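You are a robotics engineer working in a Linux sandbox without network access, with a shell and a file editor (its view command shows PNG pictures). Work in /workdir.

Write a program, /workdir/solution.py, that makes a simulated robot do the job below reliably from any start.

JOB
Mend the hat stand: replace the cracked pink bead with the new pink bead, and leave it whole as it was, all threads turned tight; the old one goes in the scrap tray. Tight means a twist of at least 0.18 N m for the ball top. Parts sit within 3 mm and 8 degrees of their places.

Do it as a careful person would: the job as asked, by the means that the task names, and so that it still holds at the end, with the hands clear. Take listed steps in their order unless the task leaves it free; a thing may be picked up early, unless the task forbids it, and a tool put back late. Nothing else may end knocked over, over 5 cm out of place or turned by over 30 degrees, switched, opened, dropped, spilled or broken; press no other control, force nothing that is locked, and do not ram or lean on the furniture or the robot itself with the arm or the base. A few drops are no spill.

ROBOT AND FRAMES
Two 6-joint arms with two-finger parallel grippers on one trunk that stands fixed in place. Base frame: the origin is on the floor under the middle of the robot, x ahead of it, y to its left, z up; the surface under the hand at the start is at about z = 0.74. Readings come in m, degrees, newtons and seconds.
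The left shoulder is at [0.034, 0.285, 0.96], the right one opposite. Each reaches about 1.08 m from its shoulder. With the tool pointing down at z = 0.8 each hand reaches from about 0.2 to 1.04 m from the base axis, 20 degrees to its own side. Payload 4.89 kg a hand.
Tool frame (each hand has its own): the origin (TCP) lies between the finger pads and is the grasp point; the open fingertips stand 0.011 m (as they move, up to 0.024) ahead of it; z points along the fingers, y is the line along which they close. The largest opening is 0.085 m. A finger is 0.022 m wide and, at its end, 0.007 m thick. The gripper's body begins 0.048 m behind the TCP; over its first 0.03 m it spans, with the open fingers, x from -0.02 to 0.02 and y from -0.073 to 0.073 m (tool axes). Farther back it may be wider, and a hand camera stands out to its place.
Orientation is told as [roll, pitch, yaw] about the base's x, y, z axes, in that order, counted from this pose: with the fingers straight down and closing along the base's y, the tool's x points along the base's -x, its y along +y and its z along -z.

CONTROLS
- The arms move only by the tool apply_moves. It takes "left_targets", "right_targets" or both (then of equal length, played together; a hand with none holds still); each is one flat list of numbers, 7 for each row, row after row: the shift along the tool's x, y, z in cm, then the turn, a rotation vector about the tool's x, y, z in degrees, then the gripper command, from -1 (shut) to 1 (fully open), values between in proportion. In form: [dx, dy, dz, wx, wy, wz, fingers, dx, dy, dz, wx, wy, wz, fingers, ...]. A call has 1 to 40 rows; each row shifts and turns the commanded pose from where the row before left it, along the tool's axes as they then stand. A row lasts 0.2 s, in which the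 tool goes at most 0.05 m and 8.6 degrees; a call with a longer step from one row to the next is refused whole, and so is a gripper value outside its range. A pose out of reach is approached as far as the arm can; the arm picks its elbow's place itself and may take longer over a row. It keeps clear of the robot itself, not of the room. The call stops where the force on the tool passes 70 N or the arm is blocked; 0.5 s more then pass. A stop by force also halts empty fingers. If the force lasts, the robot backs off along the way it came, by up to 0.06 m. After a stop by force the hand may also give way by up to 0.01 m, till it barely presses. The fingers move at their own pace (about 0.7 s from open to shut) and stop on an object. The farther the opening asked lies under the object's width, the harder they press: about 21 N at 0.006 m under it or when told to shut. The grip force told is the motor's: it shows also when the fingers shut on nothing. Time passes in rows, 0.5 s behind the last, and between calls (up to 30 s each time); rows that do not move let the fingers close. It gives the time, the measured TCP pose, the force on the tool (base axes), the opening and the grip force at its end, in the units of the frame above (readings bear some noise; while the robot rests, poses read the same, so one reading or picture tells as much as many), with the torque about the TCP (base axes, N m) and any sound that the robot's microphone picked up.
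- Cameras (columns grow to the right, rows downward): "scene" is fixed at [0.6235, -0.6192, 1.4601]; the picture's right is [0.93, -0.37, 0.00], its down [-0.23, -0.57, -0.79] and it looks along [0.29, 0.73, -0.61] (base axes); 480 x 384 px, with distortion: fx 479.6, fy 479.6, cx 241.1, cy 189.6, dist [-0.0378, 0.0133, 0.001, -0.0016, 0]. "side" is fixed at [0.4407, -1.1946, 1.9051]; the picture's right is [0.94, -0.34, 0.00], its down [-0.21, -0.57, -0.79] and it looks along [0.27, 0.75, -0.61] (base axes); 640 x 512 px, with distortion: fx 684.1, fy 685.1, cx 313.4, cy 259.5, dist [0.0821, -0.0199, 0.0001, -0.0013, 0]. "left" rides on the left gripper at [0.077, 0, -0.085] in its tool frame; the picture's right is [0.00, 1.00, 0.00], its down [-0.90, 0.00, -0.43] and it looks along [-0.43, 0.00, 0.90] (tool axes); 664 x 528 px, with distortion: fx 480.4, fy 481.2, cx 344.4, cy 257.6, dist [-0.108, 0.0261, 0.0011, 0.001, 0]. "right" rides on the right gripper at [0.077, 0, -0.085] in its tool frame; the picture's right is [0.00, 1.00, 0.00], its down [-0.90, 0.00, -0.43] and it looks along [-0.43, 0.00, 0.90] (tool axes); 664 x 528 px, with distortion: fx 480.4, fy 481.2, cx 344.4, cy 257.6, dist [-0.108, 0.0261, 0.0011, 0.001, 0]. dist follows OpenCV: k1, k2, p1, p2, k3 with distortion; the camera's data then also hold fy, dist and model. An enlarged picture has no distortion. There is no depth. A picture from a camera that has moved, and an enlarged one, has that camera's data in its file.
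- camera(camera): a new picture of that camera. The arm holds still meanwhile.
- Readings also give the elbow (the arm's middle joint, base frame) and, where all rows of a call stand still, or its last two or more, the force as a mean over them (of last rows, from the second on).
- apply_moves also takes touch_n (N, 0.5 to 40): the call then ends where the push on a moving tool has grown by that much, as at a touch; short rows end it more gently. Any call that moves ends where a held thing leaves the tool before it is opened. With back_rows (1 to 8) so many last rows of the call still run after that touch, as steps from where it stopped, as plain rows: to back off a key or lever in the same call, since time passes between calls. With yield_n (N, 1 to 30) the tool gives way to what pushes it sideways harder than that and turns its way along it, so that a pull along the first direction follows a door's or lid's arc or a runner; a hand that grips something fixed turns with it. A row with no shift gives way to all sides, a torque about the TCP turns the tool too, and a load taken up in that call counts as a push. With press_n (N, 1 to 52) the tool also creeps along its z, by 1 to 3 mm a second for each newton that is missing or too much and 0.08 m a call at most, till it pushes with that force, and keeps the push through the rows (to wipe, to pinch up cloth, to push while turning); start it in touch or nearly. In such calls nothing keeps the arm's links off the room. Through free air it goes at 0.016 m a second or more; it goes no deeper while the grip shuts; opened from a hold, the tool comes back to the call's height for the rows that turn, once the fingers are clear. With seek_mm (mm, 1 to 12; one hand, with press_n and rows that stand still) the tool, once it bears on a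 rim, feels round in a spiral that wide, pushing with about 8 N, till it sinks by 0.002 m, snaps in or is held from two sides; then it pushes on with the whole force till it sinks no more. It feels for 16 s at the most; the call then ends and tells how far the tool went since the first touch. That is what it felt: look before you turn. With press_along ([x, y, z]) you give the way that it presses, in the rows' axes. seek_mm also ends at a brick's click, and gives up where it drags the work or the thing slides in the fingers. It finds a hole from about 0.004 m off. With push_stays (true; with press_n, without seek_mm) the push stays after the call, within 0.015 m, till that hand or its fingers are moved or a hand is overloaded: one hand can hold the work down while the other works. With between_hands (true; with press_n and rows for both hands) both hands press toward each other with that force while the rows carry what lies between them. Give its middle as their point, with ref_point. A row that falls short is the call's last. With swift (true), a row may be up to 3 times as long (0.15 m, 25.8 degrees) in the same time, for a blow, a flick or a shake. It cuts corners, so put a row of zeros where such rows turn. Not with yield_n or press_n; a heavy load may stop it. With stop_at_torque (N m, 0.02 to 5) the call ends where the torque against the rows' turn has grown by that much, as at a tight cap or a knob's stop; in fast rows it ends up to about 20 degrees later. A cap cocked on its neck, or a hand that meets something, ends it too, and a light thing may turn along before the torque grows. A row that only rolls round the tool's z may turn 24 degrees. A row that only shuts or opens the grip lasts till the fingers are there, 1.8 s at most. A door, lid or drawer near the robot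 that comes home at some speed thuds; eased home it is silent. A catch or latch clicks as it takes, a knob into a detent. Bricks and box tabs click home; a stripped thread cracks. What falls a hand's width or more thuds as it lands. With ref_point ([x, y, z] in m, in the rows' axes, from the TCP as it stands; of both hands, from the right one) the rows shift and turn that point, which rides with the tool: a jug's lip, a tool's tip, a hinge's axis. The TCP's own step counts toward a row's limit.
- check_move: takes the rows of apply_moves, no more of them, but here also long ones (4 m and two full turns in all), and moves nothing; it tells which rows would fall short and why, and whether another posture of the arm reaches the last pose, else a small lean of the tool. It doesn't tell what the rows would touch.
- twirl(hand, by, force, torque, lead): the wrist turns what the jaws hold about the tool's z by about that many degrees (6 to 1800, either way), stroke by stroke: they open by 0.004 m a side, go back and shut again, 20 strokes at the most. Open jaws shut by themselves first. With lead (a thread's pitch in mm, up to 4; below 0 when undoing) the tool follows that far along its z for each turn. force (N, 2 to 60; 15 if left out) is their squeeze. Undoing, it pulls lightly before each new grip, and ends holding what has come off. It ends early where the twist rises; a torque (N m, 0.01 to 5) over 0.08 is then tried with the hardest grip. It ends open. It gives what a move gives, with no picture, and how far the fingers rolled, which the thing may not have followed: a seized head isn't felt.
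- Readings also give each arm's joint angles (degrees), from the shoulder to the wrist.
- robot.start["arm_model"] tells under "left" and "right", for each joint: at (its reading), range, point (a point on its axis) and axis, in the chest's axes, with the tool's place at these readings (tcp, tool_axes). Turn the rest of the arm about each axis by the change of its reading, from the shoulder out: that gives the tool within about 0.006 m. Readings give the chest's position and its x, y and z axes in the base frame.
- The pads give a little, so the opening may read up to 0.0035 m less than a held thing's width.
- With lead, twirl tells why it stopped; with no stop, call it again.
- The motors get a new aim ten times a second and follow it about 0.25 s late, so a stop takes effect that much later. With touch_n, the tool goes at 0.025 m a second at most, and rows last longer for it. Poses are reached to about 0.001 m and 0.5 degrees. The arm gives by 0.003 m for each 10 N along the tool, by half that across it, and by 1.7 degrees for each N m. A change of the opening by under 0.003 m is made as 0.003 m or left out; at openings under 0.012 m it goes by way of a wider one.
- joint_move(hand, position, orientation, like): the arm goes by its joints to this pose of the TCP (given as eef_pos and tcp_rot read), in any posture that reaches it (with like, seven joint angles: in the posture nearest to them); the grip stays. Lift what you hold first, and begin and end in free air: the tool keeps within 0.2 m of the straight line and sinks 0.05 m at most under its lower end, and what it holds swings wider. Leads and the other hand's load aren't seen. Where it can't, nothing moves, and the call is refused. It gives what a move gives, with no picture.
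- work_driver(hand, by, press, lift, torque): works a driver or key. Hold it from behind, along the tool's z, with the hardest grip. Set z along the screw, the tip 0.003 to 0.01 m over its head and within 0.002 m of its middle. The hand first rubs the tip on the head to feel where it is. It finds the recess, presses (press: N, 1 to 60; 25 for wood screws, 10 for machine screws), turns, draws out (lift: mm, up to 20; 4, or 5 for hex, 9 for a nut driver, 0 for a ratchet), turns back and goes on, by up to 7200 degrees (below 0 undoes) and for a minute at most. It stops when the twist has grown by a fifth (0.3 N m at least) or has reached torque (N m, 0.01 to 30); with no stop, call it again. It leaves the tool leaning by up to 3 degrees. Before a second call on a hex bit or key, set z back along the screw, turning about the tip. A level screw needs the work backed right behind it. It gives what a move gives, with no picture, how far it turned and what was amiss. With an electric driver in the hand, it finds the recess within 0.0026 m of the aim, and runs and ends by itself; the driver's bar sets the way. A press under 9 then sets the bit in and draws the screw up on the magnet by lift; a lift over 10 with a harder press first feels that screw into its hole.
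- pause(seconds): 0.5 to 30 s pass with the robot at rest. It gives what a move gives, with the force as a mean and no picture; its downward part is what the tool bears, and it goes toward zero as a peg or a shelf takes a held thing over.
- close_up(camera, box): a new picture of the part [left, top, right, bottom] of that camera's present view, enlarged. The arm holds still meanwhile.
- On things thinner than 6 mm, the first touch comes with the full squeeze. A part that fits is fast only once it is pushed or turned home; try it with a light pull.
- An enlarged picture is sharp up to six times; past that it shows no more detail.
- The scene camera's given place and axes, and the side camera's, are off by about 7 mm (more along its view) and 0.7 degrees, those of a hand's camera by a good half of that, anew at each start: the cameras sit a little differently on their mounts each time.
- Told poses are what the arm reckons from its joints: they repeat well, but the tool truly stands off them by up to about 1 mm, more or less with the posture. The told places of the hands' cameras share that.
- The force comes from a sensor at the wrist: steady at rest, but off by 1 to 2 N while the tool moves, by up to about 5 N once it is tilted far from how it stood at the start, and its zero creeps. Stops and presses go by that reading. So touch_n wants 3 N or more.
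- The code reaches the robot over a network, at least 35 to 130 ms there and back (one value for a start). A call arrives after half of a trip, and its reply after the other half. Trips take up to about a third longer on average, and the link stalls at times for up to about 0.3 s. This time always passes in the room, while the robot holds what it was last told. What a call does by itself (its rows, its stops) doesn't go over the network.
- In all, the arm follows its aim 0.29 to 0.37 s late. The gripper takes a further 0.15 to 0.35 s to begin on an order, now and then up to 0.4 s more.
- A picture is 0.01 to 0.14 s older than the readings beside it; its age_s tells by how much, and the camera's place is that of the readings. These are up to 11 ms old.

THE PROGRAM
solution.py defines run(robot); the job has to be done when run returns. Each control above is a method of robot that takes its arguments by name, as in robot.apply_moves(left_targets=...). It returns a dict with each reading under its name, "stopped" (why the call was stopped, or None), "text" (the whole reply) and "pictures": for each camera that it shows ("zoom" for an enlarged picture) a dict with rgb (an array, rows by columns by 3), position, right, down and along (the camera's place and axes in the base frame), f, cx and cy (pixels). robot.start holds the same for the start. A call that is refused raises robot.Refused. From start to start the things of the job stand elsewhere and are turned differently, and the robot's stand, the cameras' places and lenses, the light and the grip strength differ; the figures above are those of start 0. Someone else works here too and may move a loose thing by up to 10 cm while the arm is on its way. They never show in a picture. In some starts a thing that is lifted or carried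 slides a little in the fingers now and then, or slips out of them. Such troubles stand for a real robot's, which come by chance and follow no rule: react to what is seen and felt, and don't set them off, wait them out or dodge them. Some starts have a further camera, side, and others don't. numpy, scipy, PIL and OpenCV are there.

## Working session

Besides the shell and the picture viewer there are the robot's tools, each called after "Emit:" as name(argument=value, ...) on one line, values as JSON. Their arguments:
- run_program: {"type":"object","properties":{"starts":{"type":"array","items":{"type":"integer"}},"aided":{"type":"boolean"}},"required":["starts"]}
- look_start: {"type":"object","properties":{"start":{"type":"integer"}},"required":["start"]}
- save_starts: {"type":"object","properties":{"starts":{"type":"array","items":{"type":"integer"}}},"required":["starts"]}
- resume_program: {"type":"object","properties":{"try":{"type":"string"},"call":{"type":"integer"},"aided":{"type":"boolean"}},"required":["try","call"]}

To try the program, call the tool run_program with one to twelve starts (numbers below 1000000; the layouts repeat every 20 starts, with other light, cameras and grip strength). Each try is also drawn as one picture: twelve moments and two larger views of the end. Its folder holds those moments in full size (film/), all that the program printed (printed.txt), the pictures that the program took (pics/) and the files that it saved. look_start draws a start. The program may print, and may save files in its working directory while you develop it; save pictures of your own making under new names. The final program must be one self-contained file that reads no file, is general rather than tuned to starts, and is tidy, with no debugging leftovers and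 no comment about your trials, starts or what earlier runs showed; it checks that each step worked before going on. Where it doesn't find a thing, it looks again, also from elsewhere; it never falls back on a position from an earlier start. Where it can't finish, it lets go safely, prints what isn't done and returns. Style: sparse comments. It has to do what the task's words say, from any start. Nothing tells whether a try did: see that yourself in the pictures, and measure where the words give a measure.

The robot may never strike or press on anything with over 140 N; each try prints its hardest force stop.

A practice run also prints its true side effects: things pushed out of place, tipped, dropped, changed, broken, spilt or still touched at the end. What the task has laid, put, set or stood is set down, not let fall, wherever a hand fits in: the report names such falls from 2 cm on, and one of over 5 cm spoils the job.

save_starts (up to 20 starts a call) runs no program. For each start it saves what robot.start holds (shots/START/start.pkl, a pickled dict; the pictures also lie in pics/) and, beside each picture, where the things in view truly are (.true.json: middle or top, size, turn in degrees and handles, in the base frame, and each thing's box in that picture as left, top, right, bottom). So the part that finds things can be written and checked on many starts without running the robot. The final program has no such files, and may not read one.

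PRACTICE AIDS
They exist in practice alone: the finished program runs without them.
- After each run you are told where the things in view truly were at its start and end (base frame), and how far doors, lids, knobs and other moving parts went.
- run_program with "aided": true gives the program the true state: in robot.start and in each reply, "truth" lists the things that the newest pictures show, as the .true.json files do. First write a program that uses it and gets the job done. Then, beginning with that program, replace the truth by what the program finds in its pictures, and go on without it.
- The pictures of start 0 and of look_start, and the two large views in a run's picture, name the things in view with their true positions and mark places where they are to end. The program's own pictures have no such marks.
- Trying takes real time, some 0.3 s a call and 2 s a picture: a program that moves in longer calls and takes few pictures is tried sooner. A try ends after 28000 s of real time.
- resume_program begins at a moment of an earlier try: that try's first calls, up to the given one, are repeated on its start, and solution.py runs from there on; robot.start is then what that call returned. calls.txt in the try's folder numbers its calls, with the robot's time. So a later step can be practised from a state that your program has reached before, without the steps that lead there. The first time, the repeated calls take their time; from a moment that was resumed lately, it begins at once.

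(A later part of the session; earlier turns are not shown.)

```bash
cd /workdir; cat dev/b_find.py
```

```text
def frame(axis):
    first = circle(axis, 1)[0]
    return np.c_[first, np.cross(axis, first), axis]


def unhidden(view, contour, balls):
    """The part of a contour that none of these balls (x, y, z, radius) stands in front of."""
    points, normals = contour
    sight, seen = unit(points - view.eye), np.ones(len(points), bool)
    for ball in balls:
        seen &= (norm(np.cross(sight, ball[:3] - view.eye)) > ball[3] + 0.001) | (
            sight @ (ball[:3] - view.eye) > norm(points - view.eye))
    return points[seen], normals[seen]


def grid(middle, reach, step=0.0025):
    x, y = (np.arange(-r, r + step / 2, step) for r in np.broadcast_to(reach, 2))
    return middle + np.stack(np.meshgrid(x, y, [0.0], indexing="ij"), -1).reshape(-1, 3)


def balls_at(points, radius):
    points = np.reshape(points, (-1, 3))
    return np.c_[points, np.full(len(points), radius)]


def peaks(places, scores, least, count=3):
    found = []
    while len(found) < count and len(scores) and scores.max() > least:
        found.append(places[scores.argmax()])
        scores = np.where(norm(places - found[-1]) > 0.015, scores, 0)
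    return found


def pixels(view, place, length):
    return max(4, round(length * view.focal[0] / norm(place - view.eye)))


def spans_for(view, place, doubt=0.003):
    first = pixels(view, place, doubt)
    return first, max(3, first // 2), 3, 2


class Sighting(NamedTuple):
    share: float
    place: np.ndarray
    axis: np.ndarray


def best_of(sightings):
    return max(sightings, key=lambda sighting: sighting.share, default=None)


class Thing:
    """Something on the table; while it is lost, its place is the last that was known, if any."""
    place, axis, lost = None, UP, True


class Part(Thing):
    """A bead or the ball top. The seat is where its middle should lie in the tool's frame."""

    def __init__(self, name, colour, shape):
        self.name, self.colour, self.shape = name, colour, shape
        self.half, self.radius = shape[:, 0].max(), shape[:, 1].max()
        self.opening = 2 * self.radius + 0.014
        self.seat = np.array([-0.001, 0, 0.008]) if shape is BEAD else np.zeros(3)
        self.axis_known, self.mistaken = True, []

    def balls(self):
        return balls_at(self.place, self.radius)

    def tilt(self, axis):
        return degrees_of(np.abs(axis[..., 2]) if self.shape is BEAD else axis[..., 2])

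    @property
    def upright(self):
        return self.axis_known and self.tilt(self.axis) < 10

    def rest_height(self, axis):
        return self.half if min(self.tilt(axis), self.tilt(-axis)) < 15 else self.radius

    def contour(self, view, place, axis):
        parts = [silhouette(view, self.shape, place, axis)]
        if self.shape is BEAD:
            for end in (axis, -axis):
                face, spokes = place + self.half * end, circle(end, 32)
                points, normals = rim(view, face, end, BEAD[0, 1], 32)
                facing = unit(view.eye - face) @ end
                seen = (facing > 0) | (dot(unit(view.eye - points), spokes + end) > 0.2)
                parts.append((points[seen], normals[seen]))
                if facing > 0.4:
                    parts.append(rim(view, face, end, 0.0058, 16))
        return join(parts)

    def likeness(self, view, places):
        """How much each place looks like this part's middle, by colour and by a round outline."""
        scores, some = np.zeros(len(places)), np.flatnonzero(view.shows(places))
        spokes, colour = circle(unit(places[some] - view.eye), 20) * self.radius, view.colour(self.colour)
        inside = np.maximum(*(sample(colour, view.project(places[some, None] + k * spokes[:, ::2]))
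                              for k in (0.6, 0.83))).mean(1)
        some, spokes, inside = some[inside > 0.3], spokes[inside > 0.3], inside[inside > 0.3]
        if not len(some):
            return scores
        middle, edge = view.project(places[some, None]), view.project(places[some, None] + spokes)
        blur = 0.05 * np.median(norm(edge - middle))
        gx, gy = (cv2.Sobel(cv2.GaussianBlur(view.tone, (0, 0), 0.5 * blur), -1, *d) * blur for d in ((1, 0), (0, 1)))
        tensor = np.stack([dot(gx, gx) - dot(gy, gy), 2 * dot(gx, gy), dot(gx, gx) + dot(gy, gy)], -1)
        along, across, total = np.moveaxis(sample(cv2.GaussianBlur(tensor, (0, 0), blur), edge), -1, 0)
        x, y = np.moveaxis(unit(edge - middle), -1, 0)
        roundness = ((x * x - y * y) * along + 2 * x * y * across) / (total + 0.05) * sample(view.open, edge)
        scores[some] = roundness.mean(1) * np.minimum(inside / 0.6, 1)
        return scores

    def measure(self, views, place, axis, tilt=1e-4, cover=()):
        def contour(view, place, turn):
            return unhidden(view, self.contour(view, place, turn[:, 2]), cover)

        leeway = [0.005] * 3 + [tilt if self.shape is BEAD else 1e-4] * 3
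        place, turn, share = fit(views, contour, place, frame(axis), leeway, spans_for(views[0], place))
        return Sighting(share, place, turn[:, 2])

    def match(self, view, guess, cover):
        """Fit the part from ever more first guesses until one does well: upright, then lying."""
        best = Sighting(0.0, guess, UP)
        sight = (view.eye - guess) / (view.eye - guess)[2]
        around = guess + 0.002 * sight + 0.0025 * circle(UP, 6)
        if self.shape is BALL:
            rounds = [[(guess, self.axis, 1e-4)], [(place, self.axis, 1e-4) for place in around]]
        else:
            rounds = [[(guess, UP, 1e-4)], [(place, UP, 1e-4) for place in around]] + [
                [(guess + rise * sight, heading(a), 0.3) for a in range(first, 180, 30)]
                for rise, first in ((0.005, 0), (0.008, 15), (-0.003, 8))]
        for guesses in rounds:
            if best.share < 0.8:
                best = best_of([best] + [self.measure([view], *start, cover) for start in guesses])
        return best

    def find(self, view, places, cover=()):
        """The part, standing or lying, if its middle is at one of these places."""
        for guess in peaks(places, self.likeness(view, places), 0.35 if self.shape is BEAD else 0.55):
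            best = self.match(view, guess, cover)
            if best.share > 0.62 and view.shows(best.place + self.radius * circle(view.axes[2], 12)).mean() > 0.6:
                return best
        return None


def find_hole(view, middle):
    """The direction of the ball's threaded hole, if this view shows it."""
    sight = unit(view.eye - middle)
    ways = np.concatenate([np.cos(a) * sight + np.sin(a) * circle(sight, int(1 + 200 * np.sin(a)))
                           for a in np.radians(np.arange(0, 69, 1.5))])
    mouths, spokes = middle + BALL[-1, 0] * ways[:, None], circle(ways, 10)
    light = view.tone.mean(2)
    inner, outer = (view.project(mouths + r * spokes) for r in (0.0028, 0.0056))
    depth = np.sort(sample(light, outer) - sample(light, inner), axis=1)[:, 1] * sample(view.open, outer).min(1)
    if depth.max() < 0.45:
        return None
    return unit(ways[(depth > 0.6 * depth.max()) & (ways @ ways[depth.argmax()] > 0.98)].sum(0))


class Stand(Thing):
    """The foot and its rod, with the parts on it from the bottom up; lift is how far the ball is unscrewed."""
    name = "hat stand"

    def __init__(self, stack):
        self.stack, self.lift = stack, 0.0

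    @property
    def tip(self):
        return self.place + UP * ROD_HEIGHT

    def height(self, part):
        """The height of a part's middle, where it is on the rod or would come to be."""
        below = self.stack.index(part) if part in self.stack else len(self.stack)
        if part.shape is BALL:
            return FOOT_HEIGHT + 8 * BEAD[-1, 0] + part.half + self.lift
        return FOOT_HEIGHT + (2 * below + 1) * part.half

    def seat(self, part):
        return self.place + UP * self.height(part)

    def balls(self, skip=()):
        rings = [self.place + UP * FOOT_HEIGHT / 2 + r * circle(UP, count) for r, count in ((0.048, 24), (0.03, 12))]
        rod = np.linspace(self.place + UP * 0.09, self.tip - UP * 0.003, 12)
        return np.concatenate([balls_at(np.concatenate(rings), FOOT_HEIGHT / 2), balls_at(rod, 0.005),
                               *(balls_at(self.seat(part), part.radius) for part in self.stack if part not in skip)])

    def contour(self, view, foot, _):
        balls = [balls_at(foot + UP * self.height(part), part.radius)[0] for part in self.stack]
        contours = [rim(view, foot + UP * (FOOT_HEIGHT - 0.0015), UP, FOOT_RADIUS, 32)]
        if self.stack[-1].shape is BEAD:
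            contours.append(silhouette(view, ROD, foot + UP * ROD_HEIGHT, UP, 32))
        contours = [unhidden(view, contour, balls) for contour in contours]
        for k, part in enumerate(self.stack):
            contours.append(unhidden(view, part.contour(view, balls[k][:3], UP), balls[k + 1:]))
        return join(contours)

    def find(self, view, middle, reach, rise):
        places, top = grid(middle, reach), UP * self.height(self.stack[-1])
        scores = sum(part.likeness(view, places + UP * self.height(part)) for part in self.stack if part.colour)
        sightings = []
        for foot in peaks(places, scores, 0.3) + [middle] * (not self.lost):
            for doubt in (0.006, 0.002):
                foot, _, share = fit([view], self.contour, np.r_[foot[:2], middle[2]], np.eye(3),
                                     [0.004, 0.004, rise] + [1e-4] * 3, spans_for(view, foot + top, doubt), near=1.6)
            if share > 0.58 and view.shows(foot + top):
                sightings.append(Sighting(share, self.pinpoint(view, foot), UP))
        return best_of(sightings)

    def pinpoint(self, view, foot):
        """Beads sit loosely, so a near view goes by the rod's flat end; the foot's rim tells the camera's lean."""
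        tip = foot + UP * ROD_HEIGHT
        if self.stack[-1].shape is BALL or norm(tip - view.eye) > 0.18 or not view.shows(tip):
            return foot
        beads = [np.r_[foot + UP * self.height(part), part.radius] for part in self.stack]

        def contour(view, place, turn):
            end, axis = place + turn @ (tip - view.tcp), turn[:, 2]
            edge = rim(view, end - axis * (ROD_HEIGHT - FOOT_HEIGHT + 0.0015), axis, FOOT_RADIUS, 48)
            return join([rim(view, end, axis, ROD[-1, 1], 32), unhidden(view, edge, beads)])

        place, turn, share = fit([view], contour, view.tcp, np.eye(3), [0.002, 0.002, 0.0002, 0.01, 0.01, 1e-4],
                                 (5, 3, 2, 2))
        return foot + (place - view.tcp) @ turn * [1, 1, 0] if share > 0.65 else foot


class Tray(Thing):
    """The scrap tray: the middle of its underside, and the way its long side runs."""
    name = "scrap tray"

    @property
    def turn(self):
        return np.c_[self.axis, np.cross(UP, self.axis), UP]

    @staticmethod
    def sides(place, turn, count, corner):
        for k, sign in itertools.product((0, 1), (1, -1)):
            run = np.linspace(-1, 1, count)[:, None] * (TRAY_HALF[1 - k] - corner) * turn[:, 1 - k]
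            yield place + sign * TRAY_HALF[k] * turn[:, k] + run, turn[:, 1 - k], sign * turn[:, k]

    def balls(self):
        return np.concatenate([balls_at(points + UP * (TRAY_HEIGHT - 0.003) - 0.001 * facing, 0.003)
                               for points, _, facing in self.sides(self.place, self.turn, 14, 0.002)])

    def holds(self, places):
        return np.all(np.abs((places - self.place) @ self.turn)[..., :2] < TRAY_HALF - 0.005, axis=-1)

    def contour(self, view, place, turn):
        parts = []
        for points, run, facing in self.sides(place, turn, 12, 0.008):
            if (view.eye - points[0]) @ facing < 0:
                points = points + UP * TRAY_HEIGHT
            normals = lines(view, points, run)[1]
            parts.append((points, normals * np.sign(normals @ facing)[:, None]))
        return join(parts)

    def find(self, view, middle, reach):
        step, size = 0.002, 2 * TRAY_HALF
        places = grid(middle + UP * TRAY_HEIGHT / 2, reach, step)
        rows = len(np.unique(places[:, 0]))
        grey = (sample(view.colour("grey"), view.project(places)) > 0.5).reshape(rows, -1).astype(np.uint8)
        grey = cv2.morphologyEx(grey, cv2.MORPH_OPEN, np.ones((2, 2), np.uint8))
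        for outline in cv2.findContours(grey, cv2.RETR_EXTERNAL, cv2.CHAIN_APPROX_SIMPLE)[0]:
            corners = cv2.boxPoints(cv2.minAreaRect(outline))[:, ::-1] * step
            sides = np.diff(corners[:3], axis=0)
            if np.any(np.abs(np.sort(norm(sides))[::-1] - size - 0.015) > 0.03):
                continue
            guess = np.r_[places[0, :2] + corners.mean(0), middle[2]]
            spans = [pixels(view, guess, doubt) for doubt in (0.01, 0.007, 0.005)]
            place, turn, share = max((fit([view], self.contour, guess, spin(UP * np.radians(bearing(side))),
                                          [0.01, 0.01, 0.001, 1e-4, 1e-4, 0.2], spans, True, 0.7 * spans[-1])
                                      for side in sides), key=lambda result: result[2])
            if share > 0.7 and view.shows(self.contour(view, place, turn)[0]).mean() > 0.85:
                return Sighting(share, place, heading(bearing(turn[:, 0])))
        return None


class Bench:
    """What is known of the things on the table."""

    def __init__(self):
        self.cracked, self.new = Part("cracked pink bead", "pink", BEAD), Part("new pink bead", "pink", BEAD)
        self.teal, self.ball = Part("teal bead", "teal", BEAD), Part("ball top", "wood", BALL)
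        self.stand = Stand([Part("white bead", None, BEAD), Part("yellow bead", "yellow", BEAD),
                            self.cracked, self.teal, self.ball])
        self.tray, self.loose = Tray(), [self.new]
        self.level, self.level_known = TABLE_MIDDLE[2], False
        self.spots = None

    @property
    def things(self):
        return [self.stand, self.tray, *self.loose]

    @property
    def known(self):
        return [thing for thing in self.things if not thing.lost]

    @property
    def missing(self):
        return [thing for thing in self.things if thing.lost]

    def where(self, part):
        return self.stand.seat(part) if part in self.stand.stack else part.place

    def take(self, part):
        (self.loose if part in self.loose else self.stand.stack).remove(part)

    def lose(self, thing):
        if thing in self.loose:
            thing.mistaken = thing.mistaken[-1:] + [thing.place]
        thing.lost = True
        return Setback(f"the {thing.name} is not where it was")

    def room(self, balls, skip=()):
        """For each set of balls, the least gap to the things on the table and to what stands behind them."""
        if self.stand.place is None:
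            return np.ones(len(balls))
        others = np.concatenate([self.stand.balls(skip)] + [thing.balls() for thing in self.known
                                                            if thing not in (self.stand, *skip)])
        gaps = (cdist(balls[..., :3].reshape(-1, 3), others[:, :3]) - others[:, 3]).min(1).reshape(len(balls), -1)
        behind = self.stand.place[0] + 0.2 + 0.3 * (balls[..., 2] - self.level) - balls[..., 0]
        return (np.minimum(gaps, behind) - balls[..., 3]).min(1)

    def find(self, view, thing):
        """Look for a thing round its place or, if it is lost, all over the table."""
        middle, reach = (TABLE_MIDDLE, TABLE_REACH) if thing.lost else (thing.place, 0.115)
        middle = np.r_[middle[:2], self.level]
        if thing is self.stand:
            return thing.find(view, middle, reach, 0.0002 if self.level_known else 0.008)
        if self.stand.lost:
            return None
        if thing is self.tray:
            return thing.find(view, middle, np.add(reach, 0.08))
        places = grid(middle + UP * thing.half, reach)
        off_board = places - UP * BOARD_THICKNESS
        places[norm((places - self.stand.place)[:, :2]) < FOOT_RADIUS, 2] += FOOT_HEIGHT
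        places = np.concatenate([places, off_board])
        others = [np.r_[self.where(other), other.radius] for other in self.stand.stack + self.known
                  if isinstance(other, Part) and other is not thing]
        for other in [other[:3] for other in others] + thing.mistaken * thing.lost:
            places = places[norm(np.cross(unit(places - view.eye), other - view.eye)) > 0.02]
        return thing.find(view, places, others)

    def put(self, thing, found):
        if thing is self.tray and thing.place is not None:
            for part in self.loose:
                if not part.lost and thing.holds(part.place):
                    part.place = part.place + (found.place - thing.place) * [1, 1, 0]
        if thing is self.ball and not thing.lost and norm(found.place - thing.place) > 0.015:
            thing.axis_known = False
        thing.place, thing.axis, thing.lost = found.place, found.axis, False
        if thing is self.stand and not self.level_known:
            self.level = found.place[2]

    def notice(self, view, wanted=None):
        """Follow things that were moved and measure the wanted one anew. True if that one was seen."""
        seen = False
        for thing in self.known:
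            found = self.find(view, thing)
            if found and (thing is wanted or found.share > 0.7 and norm((found.place - thing.place)[:2]) > 0.012):
                self.put(thing, found)
                seen |= thing is wanted
        hole = find_hole(view, self.ball.place) if seen and wanted is self.ball else None
        if hole is not None:
            self.ball.axis, self.ball.axis_known = -hole, True
        return seen

    def seek(self, view):
        """Look for the missing things; a part that slipped may also have stayed on the rod."""
        for thing in self.missing:
            if thing in self.loose and not self.stand.lost and self.on_rod(view, thing):
                self.loose.remove(thing)
                self.stand.stack.append(thing)
                thing.axis, thing.axis_known = UP, True
                continue
            found = self.find(view, thing)
            if found:
                self.put(thing, found)

    def on_rod(self, view, part):
        seat = self.stand.seat(part)
        if part.shape is BALL and len(self.stand.stack) < 4:
            return False
        found = part.find(view, grid(seat, 0.01))
        return found is not None and norm(found.place - seat) < 0.012

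    def map_board(self, views):
        """Note the places on the work board, each with its distance from the board's edge and from clutter."""
        step = 0.005
        places = grid(self.stand.place, (0.2, 0.5), step)
        bare = np.zeros(len(places), bool)
        for view in views:
            hue = sample(cv2.GaussianBlur(view.red + 0.6 * view.blue, (0, 0), 2), view.project(places))
            shown = view.shows(places)
            around = shown & (np.abs(norm(places - self.stand.place) - 0.135) < 0.065)
            if around.sum() > 100:
                bare |= shown & (hue < np.median(hue[around]) + 0.03)
        bare = cv2.medianBlur(bare.reshape(len(np.unique(places[:, 0])), -1).astype(np.uint8), 3)
        margin = step * cv2.distanceTransform(np.pad(bare, 1), cv2.DIST_L2, 3)[1:-1, 1:-1]
        self.spots = np.c_[places[:, :2], margin.ravel()]

    def free_spot(self, part, hands):
        """A place on the board where a part can wait: clear of the rest, near the stand, in reach of these hands."""
        places = self.spots[:, :2]
        away = places - self.stand.place[:2]
        merit = 4 * np.minimum(self.spots[:, 2] - 0.045, 0) - 0.1 * norm(away) - 0.15 * np.abs(away[:, 0] + 0.03)
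        for thing in self.known:
            if thing is not part:
                merit += 2 * np.minimum(norm(places - thing.place[:2]) - (0.11 if thing in self.loose else 0.14), 0)
        for hand in hands:
            merit += 3 * np.minimum((0.92 if part.shape is BEAD else 0.84) - norm(places - hand.shoulder[:2]), 0)
        return np.r_[places[merit.argmax()], self.level]
```

```bash
cd /workdir; cat dev/c_hand.py
```

```text
class Pose(NamedTuple):
    """A tool pose, or an array of them. The yaw is not wrapped, since the wrist has end stops."""
    place: np.ndarray
    yaw: float
    pitch: float

    @property
    def turn(self):
        return orient(self.yaw, self.pitch)

    def shifted(self, by):
        return self._replace(place=self.place + by)

    def back(self, length):
        return self.shifted(-length * self.turn[..., 2])

    def at(self, index):
        return Pose(*(field[index] for field in self))


def aimed(point, offset, yaw, pitch):
    """The pose that brings an offset in the tool's frame to a point."""
    return Pose(point - orient(yaw, pitch) @ offset, yaw, pitch)


def between(start, end, step):
    count = max(norm(end.place - start.place) / step, np.hypot(end.yaw - start.yaw, end.pitch - start.pitch) / 7.5)
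    return Pose(*(np.linspace(a, b, int(count) + 2) for a, b in zip(start, end)))


def fingertip(width):
    return 0.057 * np.sqrt(1 - (width / 0.114 - 0.1045) ** 2) - 0.0327


def gripper_balls(width):
    """The gripper and its camera as balls (x, y, z, radius) in the tool's frame."""
    pad, tip = width / 2, fingertip(width)
    finger = np.array([(x, pad + 0.0035, tip - 0.004, 0.004) for x in (-0.007, 0, 0.007)] + [
        (-0.005, pad + 0.007, tip - 0.015, 0.007), (0.005, pad + 0.007, tip - 0.015, 0.007),
        (0, pad + 0.011, tip - 0.032, 0.013), (0, pad + 0.014, -0.048, 0.02), (0, 0.03, -0.07, 0.022)])
    body = [(0, 0, -0.07, 0.022), (0, 0, -0.1, 0.04), (0, 0, -0.135, 0.045), (0, 0, -0.18, 0.045),
            (0, 0, -0.24, 0.07), (0.077, 0, -0.095, 0.03), (-0.055, 0, -0.105, 0.025)]
    return np.concatenate([finger, finger * [1, -1, 1, 1], body])


class Hand:
    """One arm with its gripper, its camera and the part it holds."""

    def __init__(self, robot, side, readings):
        self.robot, self.side, self.readings = robot, side, readings
        self.sign = 1 if side == "left" else -1
        self.shoulder = np.add(readings["chest position"], readings["arm_model"][side]["point"][0])
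        self.rest = Pose(np.array([0.52, 0.33 * self.sign, 1.18]), -25.0 * self.sign, -22.0)
        self.opening, self.load, self.seat, self.load_axis = 0.085, None, None, None
        self.idle_force, self.idle_torque = 0.0, 0.0
        picture = readings["pictures"][side]
        self.camera_axes = np.array([picture[k] for k in ("right", "down", "along")]) @ self.turn
        self.camera_eye = (picture["position"] - self.reading("eef_pos")) @ self.turn

    def reading(self, name):
        return np.array(self.readings[f"{self.side}_{name}"], float)

    @property
    def turn(self):
        roll, pitch, yaw = self.reading("tcp_rot")
        return orient(yaw, pitch, roll)

    @property
    def pose(self):
        _, pitch, yaw = self.reading("tcp_rot")
        pose = Pose(self.reading("eef_pos"), yaw, pitch)
        guess = bearing(self.arm(pose)[0]) + self.sign * self.reading("joint angles")[6]
        return pose._replace(yaw=guess + wrap(yaw - guess))

    @property
    def held(self):
        return self.reading("eef_pos") + self.turn @ self.seat

    @property
    def push(self):
        return self.reading("force")[2] - self.idle_force

    @property
    def torque(self):
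        return abs(self.reading("torque")[2] - self.idle_torque)

    def tare(self):
        self.idle_force, self.idle_torque = self.reading("force")[2], self.reading("torque")[2]

    def arm(self, pose):
        """The way the arm points, the axis of its wrist's second joint, and that joint's place."""
        along = pose.turn[..., 2]
        wrist = pose.place - 0.242 * along - self.shoulder
        angle = np.radians(bearing(wrist)) + self.sign * np.arcsin(0.134 / np.maximum(norm(wrist[..., :2]), 0.134))
        ahead = np.stack([np.cos(angle), np.sin(angle), 0 * angle], -1)
        link = unit(np.cross(along, np.cross(UP, ahead)))
        return ahead, link, wrist - 0.1 * link

    def azimuth(self, point):
        return bearing(self.arm(Pose(point, 0.0, 0.0))[0])

    def slack(self, pose):
        """How much farther the arm could stretch; negative where it cannot take the pose."""
        ahead, link, joint = self.arm(pose)
        roll = np.degrees(np.arctan2(-dot(pose.turn[..., 1], link), -dot(pose.turn[..., 0], link)))
        rough = pose.yaw - bearing(ahead)
        stretch = np.hypot(dot(joint, ahead), joint[..., 2])
        return np.where((np.abs(rough + wrap(roll - rough)) < 172) & (stretch > 0.25), 0.808 - stretch, -1)

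    def balls(self, poses, opening=None):
        """Gripper, wrist and forearm as balls for an array of poses: as they are, or empty at this opening."""
        local = gripper_balls(opening or max(self.opening, self.reading("width")))
        if self.load and not opening:
            local = np.concatenate([local, balls_at(self.seat, self.load.radius)])
        ahead, _, joint = self.arm(poses)
        forearm = joint + 0.134 * self.sign * np.cross(UP, ahead)
        links = self.shoulder + np.stack([joint, (joint + forearm) / 2, forearm, 0.87 * forearm, 0.74 * forearm], 1)
        middles = np.concatenate([poses.place[:, None] + local[:, :3] @ poses.turn.swapaxes(1, 2), links], 1)
        return np.dstack([middles, np.tile(np.r_[local[:, 3], [0.055] * 5], (len(middles), 1))])

    def call(self, name, **arguments):
        reply = getattr(self.robot, name)(**arguments)
        self.readings.update(reply)
        if self.load and not self.gripping():
            raise Setback(f"the {self.load.name} slipped out of the fingers")
        return reply["stopped"]

    def gripping(self):
        return self.reading("width") > self.opening + 0.003

    def pause(self, seconds=0.5):
        self.call("pause", seconds=seconds)

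    def send(self, rows, **stops):
        """Play rows of shifts and turns. True if one of the stops asked for ended them."""
        fingers = float(np.clip(self.opening / 0.0425 - 1, -1, 1))
        for first in range(0, len(rows), 40):
            targets = [float(x) for row in rows[first:first + 40] for x in (*row, fingers)]
            stopped = self.call("apply_moves", **{f"{self.side}_targets": targets}, **stops)
            if stopped and stops and ("as much as was asked" in stopped or "torque grew" in stopped):
                return True
            if stopped:
                raise Setback(f"the {self.side} arm stopped: {stopped}")
        return False

    def rows(self, route, step):
        rows, place, turn = [], self.reading("eef_pos"), self.turn
        for start, end in zip([self.pose, *route], route):
            path = between(start, end, step)
            for next_place, next_turn in zip(path.place[1:], path.turn[1:]):
                rows.append([*((next_place - place) @ turn * 100),
                             *Rotation.from_matrix(turn.T @ next_turn).as_rotvec(degrees=True)])
                place, turn = next_place, next_turn
            rows.append(STILL)
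        return rows

    def move(self, *route, step=0.035, **stops):
        return self.send(self.rows(route, step), **stops)

    def settle(self, goal, within=0.0003):
        for _ in range(4):
            pose = self.pose
            if norm(pose.place - goal.place) < within and np.hypot(pose.yaw - goal.yaw, pose.pitch - goal.pitch) < 1:
                return
            self.move(goal, step=0.01)
        if norm(self.pose.place - goal.place) > 0.002:
            raise Setback(f"the {self.side} hand does not get to its place")

    def nudge(self, shift):
        self.send([[*(shift @ self.turn * 100), 0, 0, 0]] + [STILL] * 3)

    def bear(self, force):
        """Press down on what is gripped with this force."""
        for _ in range(4):
            if abs(force - self.push) < 1.5:
                break
            self.nudge(UP * np.clip(0.00045 * (self.push - force), -0.004, 0.004))

    def twist(self, angle, rate, rise=0.0, pivot=np.zeros(3), **stops):
        """Turn about the upright line through a point in the tool's frame."""
        count = max(1, int(np.ceil(abs(angle) / rate)))
        axis = UP @ self.turn if abs(self.pose.pitch) > 2 else -UP
        turn = axis * angle / count
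        shift = pivot - spin(np.radians(turn)) @ pivot + axis * rise / count
        return self.send([[*(100 * shift), *turn]] * count + [STILL], **stops)

    def set_opening(self, opening):
        if abs(opening - self.opening) > 0.001:
            self.opening = opening
            self.send([STILL])

    def close_on(self, part):
        self.set_opening(2 * part.radius - 0.014)
        if abs(self.reading("width") - 2 * part.radius + 0.0015) > 0.004:
            raise Setback(f"the fingers did not close well on the {part.name}")

    def hold(self, part, found):
        self.load = part
        self.seat, self.load_axis = (found.place - self.reading("eef_pos")) @ self.turn, found.axis @ self.turn

    def let_go(self):
        part, self.load = self.load, None
        part.place, part.axis, part.lost = self.held, self.turn @ self.load_axis, False
        self.set_opening(part.opening)

    def picture(self):
        self.pause()
        return self.robot.camera(camera=self.side)["pictures"][self.side]

    def calibrate(self, pictures):
        """Find how the camera truly sits on the gripper, from the open fingers in its pictures."""
        mean = dict(pictures[0], rgb=np.mean([picture["rgb"] for picture in pictures], 0))
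        place, turn, share = fit([View(mean, self.camera_eye, self.camera_axes)],
                                 lambda *args: finger_edges(*args, self.reading("width")), np.zeros(3), np.eye(3),
                                 [0.003] * 3 + [0.004] * 3, (35, 14, 6, 3), rising=True)
        if share > 0.7:
            self.camera_eye, self.camera_axes = (self.camera_eye - place) @ turn, self.camera_axes @ turn
        return share > 0.7

    def view(self, picture):
        tcp = self.reading("eef_pos")
        return View(picture, tcp + self.turn @ self.camera_eye, self.camera_axes @ self.turn.T, tcp)

    def look(self):
        """A fresh view; it also tells how the held part sits in the fingers."""
        view = self.view(self.picture())
        if self.load:
            found = self.spot(view, self.load, self.held, self.turn @ self.load_axis)
            if found:
                self.hold(self.load, found)
        return self.masked(view)

    def spot(self, view, part, place, axis):
        """Measure a part that is between the fingers."""
        best = part.measure([view], place, axis, 0.08)
        if best.share < 0.75:
            slides = itertools.product(np.arange(-0.008, 0.009, 0.004), [0], np.arange(-0.004, 0.013, 0.004))
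            best = best_of([best] + [part.measure([view], place + self.turn @ slide, axis, 0.15) for slide in slides])
        return best if best.share > 0.55 else None

    def masked(self, view):
        pad, tip = self.reading("width") / 2, fingertip(self.reading("width"))
        boxes = [((-0.012, 0.012), (pad - 0.001, pad + 0.008), (-0.03, tip + 0.001)),
                 ((-0.01, 0.01), (pad, pad + 0.016), (-0.04, tip - 0.012)),
                 ((-0.02, 0.02), (pad + 0.003, 0.08), (-0.06, tip - 0.035))]
        for side, box in itertools.product((1, -1), boxes):
            view.hide(self.reading("eef_pos") + (np.array(list(itertools.product(*box))) * [1, side, 1]) @ self.turn.T)
        if self.load:
            view.hide(self.held + 1.08 * self.load.radius * circle(unit(self.held - view.eye), 24))
        return view
```

```bash
cd /workdir; sed -n 1,420p dev/d_job.py
```

```text
class Turner:
    """Turns the ball on the rod, stroke by stroke. The way is 1 to unscrew it and -1 to screw it on.

    The hand presses down as it turns, which keeps the loose foot from turning along.
    """

    def __init__(self, hands, bench, way):
        self.stand, self.ball, self.way = bench.stand, bench.ball, way
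        top = self.stand.tip + UP * (self.ball.half + 0.006)
        # Near the end of its reach the hand has to lean, which leaves room for short strokes only.
        styles = [(0, 150)] + [(p, 60) for p in range(-5, -36, -5)] + [(p, 30) for p in (-25, -30, -35)]
        hands = sorted(hands, key=lambda hand: norm(top - hand.shoulder))
        for (self.pitch, self.sweep), self.hand in itertools.product(styles, hands):
            self.azimuth = self.hand.azimuth(top)
            if self.hand.slack(Pose(top, self.azimuth + self.sweep * np.array([-1, 0, 1]), self.pitch)).min() > 0:
                break
        else:
            raise Setback("the ball top is out of reach")
        self.rate = 8 if self.pitch else 24
        self.start_yaw = self.azimuth - way * self.sweep
        self.most_strokes = 1800 // self.sweep
        self.bias = np.zeros(3)

    def follow(self, middle):
        self.stand.place = np.r_[middle[:2], self.stand.place[2]]
        self.stand.lift += middle[2] - self.stand.seat(self.ball)[2]

    def look_from(self, yaw):
        """Turn the open fingers round the ball to this yaw and measure the ball between them."""
        middle = self.stand.seat(self.ball)
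        if abs(yaw - self.hand.pose.yaw) > 1:
            self.hand.twist(yaw - self.hand.pose.yaw, self.rate)
        self.hand.settle(Pose(middle, yaw, self.pitch), 0.0008)
        view = self.hand.view(self.hand.picture())
        found = self.hand.spot(view, self.ball, middle + self.bias, UP)
        if not found:
            raise Setback("the ball top is not between the fingers")
        return view, found.place

    def centre(self):
        """Views from three sides cancel the camera's error, which is then known for the last of them."""
        self.bias = np.zeros(3)
        views, places = zip(*(self.look_from(self.azimuth + self.way * k * self.sweep) for k in (1, 0, -1)))
        middle = self.ball.measure(views, np.mean(places, 0), UP).place
        self.bias = places[-1] - middle
        self.follow(middle)

    def release(self):
        self.hand.set_opening(self.ball.opening)
        self.follow(self.look_from(self.start_yaw)[1] - self.bias)

    def grip(self):
        self.hand.settle(Pose(self.stand.seat(self.ball), self.start_yaw, self.pitch))
        self.hand.tare()
        self.hand.close_on(self.ball)

    def stroke(self, angle, rate, **options):
        before = self.hand.pose.yaw
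        stopped = self.hand.twist(self.way * angle, rate, self.way * angle / 360 * THREAD_LEAD, **options)
        self.stand.lift += (self.hand.pose.yaw - before) / 360 * THREAD_LEAD
        return stopped

    def comes_off(self):
        """Try the ball with a light pull."""
        self.hand.bear(0)
        self.hand.nudge(UP * 0.003)
        if self.hand.push > -3:
            return True
        self.hand.nudge(-UP * 0.003)
        return False

    def unscrew(self):
        """Ends holding the ball, free of the thread."""
        for count in range(self.most_strokes):
            self.grip()
            if count == 0:
                for force in (14, 22, 30):
                    self.hand.bear(force)
                    self.stroke(18, 4)
                    if self.hand.torque < 0.25:
                        break
            self.hand.bear(4)
            self.stroke(self.azimuth + self.sweep - self.hand.pose.yaw, self.rate)
            if self.stand.lift > THREAD_LENGTH - 0.0005 and self.comes_off():
                return
            self.release()
        raise Setback("the ball top does not come off")

    def tighten(self):
        """Turn in small steps until the twist is high enough. False if the ball is not down yet."""
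        before = 0.0
        for force in range(10, 20):
            self.hand.bear(force)
            self.stroke(4, 2)
            if min(before, self.hand.torque) > TIGHT:
                return True
            before = self.hand.torque
        return False

    def screw_home(self):
        seated = False
        for _ in range(self.most_strokes):
            self.grip()
            if seated:
                seated, tight = False, self.tighten()
            else:
                near = self.stand.lift < 0.0025
                self.hand.bear(9 if near else 4)
                seated, tight = self.stroke(2 * self.sweep, 8 if near else self.rate, stop_at_torque=0.1), False
            self.release()
            if tight:
                return
        raise Setback("the ball top does not get tight")


class Job:
    def __init__(self, robot):
        self.robot, self.readings, self.bench = robot, dict(robot.start), Bench()
        self.stand, self.tray = self.bench.stand, self.bench.tray
        self.hands = [Hand(robot, side, self.readings) for side in ("left", "right")]
        self.active, self.tight, self.checked = None, False, False
        self.trying, self.shunned = None, []

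    # Getting about

    def travel(self, hand, goal):
        """Take a hand to a pose, straight or over the things on the table, with the other hand at rest."""
        if self.active not in (None, hand):
            self.travel(self.active, self.active.rest)
        self.active = hand
        start, top = hand.pose, self.bench.level + ROD_HEIGHT + (0.1 if self.bench.ball in self.stand.stack else 0.065)

        def raised(pose, pull):
            inward = unit((hand.shoulder - pose.place) * [1, 1, 0])
            return pose.shifted(pull * inward + UP * max(top - pose.place[2], 0))

        pulls = sorted(itertools.product((0, 0.04, 0.1, 0.2), repeat=2), key=sum)
        routes = [[raised(start, first), raised(goal, last), goal] for first, last in pulls]
        if norm(goal.place - start.place) < 0.25 or min(start.place[2], goal.place[2]) > self.bench.level + 0.15:
            routes.insert(0, [goal])
        if hand.load:
            routes = sorted(routes + self.low_routes(hand, goal), key=lambda route: self.exposure([start, *route]))
        margins = []
        for route in routes:
            margins.append(self.margin(hand, route))
            if margins[-1] >= 0:
                break
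        if max(margins) < -0.012:
            raise Setback(f"the {hand.side} hand finds no clear way")
        hand.move(*routes[np.argmax(margins)], step=0.025 if hand.load else 0.035)
        hand.settle(goal, 0.003)
        self.active = None if goal is hand.rest else hand

    def low_routes(self, hand, goal):
        """Ways that keep a held part close over the board and climb only beside the stand."""
        def ramp(pose, aside, height):
            held = pose.place + pose.turn @ hand.seat
            down = UP * (self.bench.level + hand.load.half + height - held[2])
            if norm((held - self.stand.place)[:2]) > 0.1 or down[2] > -0.05:
                return [pose.shifted(down)]
            out = (self.stand.place + aside - held) * [1, 1, 0]
            return [pose.shifted(0.65 * out), pose.shifted(out + down)]

        start, asides = hand.pose, np.concatenate([radius * circle(UP, 12) for radius in (0.11, 0.14, 0.17)])
        return [ramp(start, aside, height) + ramp(goal, aside, height)[::-1] + [goal]
                for aside, height in itertools.product(asides, (CARRY_HEIGHT, 0.035, 0.05, 0.08))]

    def exposure(self, poses):
        """A route's length, weighted by how far a held part would fall."""
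        places = np.array([pose.place for pose in poses])
        return norm(np.diff(places, axis=0)) @ ((places[1:, 2] + places[:-1, 2]) / 2 - self.bench.level)

    def margin(self, hand, route):
        """By how much a route keeps the gap it should: 25 mm, or less close to its two ends."""
        legs = [between(a, b, 0.008) for a, b in zip([hand.pose, *route], route)]
        path = Pose(*map(np.concatenate, zip(*legs)))
        room, slack = self.bench.room(hand.balls(path)), hand.slack(path)
        gaps = [room[end] - 0.002 + 0.15 * norm(path.place - path.place[end]) for end in (0, -1)]
        if slack.min() < min(slack[0], 0) - 0.001 or room.min() < min(room[0], room[-1], 0.003) - 0.002:
            return -1.0
        return (room - np.minimum(np.minimum(*gaps), 0.025)).min()

    def withdraw(self, hand):
        """Take the open fingers away from what stands between them."""
        pose = hand.pose
        ways = [pose.shifted(pose.turn @ way) for way in ((0, 0, -0.08), (0.06, 0, -0.005), (-0.06, 0, -0.005))]
        margins = [self.margin(hand, [way]) - 0.01 * k for k, way in enumerate(ways)]
        hand.move(ways[np.argmax(margins)], step=0.02)

    def viewpoint(self, hand, point, offset, yaw, pitch):
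        """The free pose nearest to this yaw and pitch that has the point at an offset in the tool's frame."""
        yaws, pitches = map(np.ravel, np.meshgrid(np.r_[yaw, hand.azimuth(point) + YAWS], np.r_[pitch, -45, PITCHES]))
        poses = aimed(point, np.array(offset), yaws, pitches)
        free = (hand.slack(poses) > 0.002) & (self.bench.room(hand.balls(poses)) > 0.008)
        if not free.any():
            raise Setback(f"the {hand.side} hand cannot get near enough")
        return poses.at(np.where(free, np.abs(yaws - yaw) / 4 + np.abs(pitches - pitch), np.inf).argmin())

    def nearest(self, point):
        return min(self.hands, key=lambda hand: norm(point - hand.shoulder))

    # Looking

    def views(self):
        """Views of the table: from the resting hands, from the fixed cameras, then from closer by."""
        for hand in sorted(self.hands, key=lambda hand: hand is not self.active):
            hand.opening = 0.085
            self.travel(hand, hand.rest)
            yield hand.look()
        for camera in ("scene", "side"):
            if camera in self.robot.start["pictures"]:
                yield View(self.robot.camera(camera=camera)["pictures"][camera])
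        for hand, (x, y) in itertools.product(self.hands, ((0.85, 0.1), (0.85, 0.45), (0.55, 0.45), (0.55, 0.1))):
            point = np.array([x, y * hand.sign, self.bench.level])
            self.travel(hand, self.viewpoint(hand, point, (0, 0, 0.36), hand.azimuth(point) + 160 * hand.sign, 25))
            yield hand.look()

    def find_missing(self):
        views = []
        for view in self.views():
            views.append(view)
            for seen in views[::-1] if self.bench.spots is None else [view]:
                self.bench.seek(seen)
            if self.bench.spots is None and len(views) > 1 and not self.stand.lost:
                self.bench.map_board(views[:2])
            if not self.bench.missing and self.bench.spots is not None:
                return
        for part in self.bench.loose:
            part.mistaken = []
        raise Setback("cannot see the " + " nor the ".join(thing.name for thing in self.bench.missing))

    def calibrate(self):
        for hand in self.hands:
            pictures = [self.robot.start["pictures"][hand.side]]
            for goal in (hand.rest, hand.rest.shifted([0.05, -0.1 * hand.sign, -0.05]), hand.rest):
                self.travel(hand, goal)
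                pictures.append(hand.picture())
                if hand.calibrate(pictures):
                    break

    def inspect(self, hand, thing, pose):
        """Measure a thing from a pose. True if it was about where it had been thought to be."""
        before = thing.place
        for turn in (0, 30, -30):
            nearby = aimed(before, (before - pose.place) @ pose.turn, pose.yaw + turn, pose.pitch)
            if hand.slack(nearby) > 0:
                self.travel(hand, nearby.back(abs(turn) / 1000) if hand.slack(nearby.back(0.03)) > 0 else nearby)
                if self.bench.notice(hand.look(), thing):
                    return norm(thing.place - before) < 0.012
        raise self.bench.lose(thing)

    def look_at(self, thing, hand):
        point = self.stand.tip - UP * 0.06 if thing is self.stand else thing.place
        self.inspect(hand, thing, self.viewpoint(hand, point, (0, 0, 0.2), hand.azimuth(point), -25))

    def examine(self, part):
        """Learn which way up a part lies: from above and, while the ball's hole is hidden, from three sides."""
        hand = self.nearest(part.place)
        for yaw, pitch in ((160 * hand.sign, 25), (100 * hand.sign, -35), (0, -35), (-100 * hand.sign, -35)):
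            yaw += hand.azimuth(part.place)
            self.inspect(hand, part, self.viewpoint(hand, part.place, (0, 0, 0.07), yaw, pitch))
            if part.axis_known:
                break

    # Planning grips

    def options(self, hand, part, point, seat, pitches=PITCHES):
        """The poses in which a hand can hold a part at a point, and how good each is."""
        azimuth, on_rod = hand.azimuth(point), norm((point - self.stand.place)[:2]) < 0.01
        yaws, pitches = map(np.ravel, np.meshgrid(azimuth + YAWS, pitches))
        poses = aimed(point, seat, yaws, pitches)
        rise = self.stand.tip[2] + part.half + 0.03 - point[2] if on_rod else 0.05
        ways = [poses.back(d) for d in (0, 0.02, 0.05, 0.08)] + [poses.shifted(UP * rise * k) for k in (0.5, 1)]
        skip = [part] + self.stand.stack * int(on_rod)
        slack = np.min([hand.slack(way) for way in ways], 0)
        room = np.min([self.bench.room(hand.balls(way, part.opening), skip) for way in ways], 0)
        lean = poses.turn[:, :, 2] @ heading(azimuth)
        merit = (np.minimum(room, 0.012) + 0.2 * np.minimum(room, 0.03) + 0.1 * np.minimum(slack, 0.03) + 0.005 * lean
                 - 2e-4 * np.abs(pitches - 35) - 5e-6 * np.abs(yaws - hand.pose.yaw))
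        usable = (slack > 0.003) & (room > -0.001)
        return poses.at(usable), merit[usable]

    @staticmethod
    def misses(part, axes, ends, want):
        """The angles from the wanted axis for a part that is held with each of the axes, at each of the ends."""
        cosines = axes @ (want @ ends.turn).T
        return degrees_of(np.abs(cosines) if part.shape is BEAD else cosines)

    def plan_grip(self, part, goal, want, hands, pitches):
        """The hand and the pose to take a part in, so that it can be set down at the goal the wanted way up."""
        plans = []
        for hand in hands:
            starts, merit = self.options(hand, part, self.bench.where(part), part.seat, pitches)
            if not len(merit):
                continue
            axes = part.axis @ starts.turn
            if part.shape is BEAD:
                merit -= 10 * (np.abs(axes[:, 1]) > 0.3)
            for other, failed in self.shunned:
                merit -= 0.02 * (other is hand) * (np.hypot(starts.yaw - failed.yaw, starts.pitch - failed.pitch) < 35)
            if goal is not None:
                ends, end_merit = self.options(hand, part, goal, part.seat)
                merit += (end_merit - 0.002 * self.misses(part, axes, ends, want)).max(1) if len(end_merit) else -1
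            plans.append((merit.max() + 0.004 * (hand is self.active), hand, starts.at(merit.argmax())))
        if not plans:
            raise Setback(f"no hand can get at the {part.name}")
        return max(plans, key=lambda plan: plan[0])[1:]

    def plan_end(self, hand, point, want=UP):
        ends, merit = self.options(hand, hand.load, point, hand.seat)
        if not len(merit):
            raise Setback(f"the {hand.side} hand cannot take the {hand.load.name} to its place")
        return ends.at((merit - 0.002 * self.misses(hand.load, hand.load_axis, ends, want)).argmax())

    # Taking and leaving parts

    def reach_in(self, hand, part, grip):
        """Bring the open fingers round a part and centre them on it by sight."""
        found = Sighting(1.0, self.bench.where(part), part.axis)
        if hand.move(aimed(found.place, part.seat, grip.yaw, grip.pitch), step=0.02, touch_n=7):
            raise Setback(f"the fingers met something on the way to the {part.name}")
        for _ in range(3):
            guess, found = found.place, hand.spot(hand.view(hand.picture()), part, found.place, found.axis)
            if not found:
                raise Setback(f"the {part.name} is not between the fingers")
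            hand.settle(aimed(found.place, part.seat, grip.yaw, grip.pitch), 0.0005)
            if norm(found.place - guess) < 0.004:
                break
        return found

    def fetch(self, part, goal, want=UP, hands=None, pitches=PITCHES):
        """Take a part up, clear of the rod or the board, and return the hand that has it."""
        on_rod, upright, looked = part in self.stand.stack, part.upright, None
        for _ in range(6):
            hand, grip = self.trying = self.plan_grip(part, goal, want, hands or self.hands, pitches)
            if part.shape is BALL and upright and not part.upright:
                raise Setback(f"the {part.name} has rolled")
            if looked is hand and np.hypot(grip.yaw - hand.pose.yaw, grip.pitch - hand.pose.pitch) < 25:
                break
            hand.opening = part.opening
            looked = hand if self.inspect(hand, self.stand if on_rod else part, grip.back(0.08)) else None
        else:
            raise Setback(f"the {part.name} does not stay in its place")
        self.travel(hand, grip.back(0.06))
        found = self.reach_in(hand, part, grip)
        hand.close_on(part)
        self.trying, self.shunned = None, []
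        self.carry(hand, part, found)
        return hand

    def carry(self, hand, part, found):
        hand.hold(part, found)
        self.bench.take(part)
        self.lift(hand)

    def lift(self, hand):
        on_rod = norm((hand.held - self.stand.place)[:2]) < 0.015
        height = (self.stand.tip[2] + 0.014 if on_rod else self.bench.level + CARRY_HEIGHT) + hand.load.half
        for _ in range(3):
            if hand.held[2] > height - 0.004:
                return
            point, pose = np.r_[hand.held[:2], height], hand.pose
            straight = pose.shifted(point - hand.held)
            hand.move(straight if hand.slack(straight) > 0 else self.viewpoint(hand, point, hand.seat, *pose[1:]),
                      step=0.01)
            hand.look()
        raise Setback(f"the {hand.load.name} does not come up")

    def set_down(self, hand, floor, want=UP, hover=CARRY_HEIGHT):
        part = hand.load
        grip = self.plan_end(hand, floor + UP * part.half, want)
        self.travel(hand, grip.shifted(UP * hover))
        hand.look()
        point = floor + UP * part.rest_height(hand.turn @ hand.load_axis)
        for height, step in ((0.008, 0.005), (-0.016, 0.002)):
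            if hand.move(aimed(point + UP * height, hand.seat, grip.yaw, grip.pitch), step=step, touch_n=4):
                break
        else:
            raise Setback(f"the {part.name} finds nothing to stand on")
        if hand.held[2] > point[2] + 0.006:
            raise Setback(f"something is in the way of the {part.name}")
        hand.let_go()
        if part.tilt(part.axis) < 18:
            part.axis = UP
        self.bench.loose.append(part)
        self.withdraw(hand)
        self.inspect(hand, part, hand.pose)

    def parking(self, part, hand):
        return self.bench.free_spot(part, [hand, self.nearest(self.destination(part))])

    def destination(self, part):
        return self.tray.place + UP * (TRAY_FLOOR + part.half) if part is self.bench.cracked else self.stand.seat(part)

    def park(self, hand, want=UP):
        self.set_down(hand, self.parking(hand.load, hand), want)

    def sight_rod(self, hand, plan):
        """Look past the held part at the rod, from beside the pose that the plan gives for it."""
        offset = hand.seat + ((0.03, 0, 0.042) if hand.load.shape is BALL else (0.05, 0, 0.052))
        for _ in range(4):
            grip = plan()
            if self.inspect(hand, self.stand, self.viewpoint(hand, self.stand.tip, offset, *grip[1:])):
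                return grip
        raise Setback("the hat stand does not stay in its place")

    def thread(self, hand, plan, within, **touch):
        """Lower the held part over the rod's tip until it is seated."""
        part = hand.load
        for miss in np.r_[np.zeros((2, 3)), 0.002 * circle(UP, 4)]:
            _, yaw, pitch = self.sight_rod(hand, plan)
            over = self.stand.tip + UP * part.half + miss
            self.travel(hand, self.viewpoint(hand, over + UP * 0.016, hand.seat, yaw, pitch))
            hand.look()
            if part.tilt(orient(yaw, pitch) @ hand.load_axis) > 5:
                raise Setback(f"the {part.name} sits askew in the fingers")
            if hand.slack(aimed(over + UP * 0.004, hand.seat, yaw, pitch)) < -0.002:
                raise Setback(f"the {part.name} sits too low in the fingers")
```

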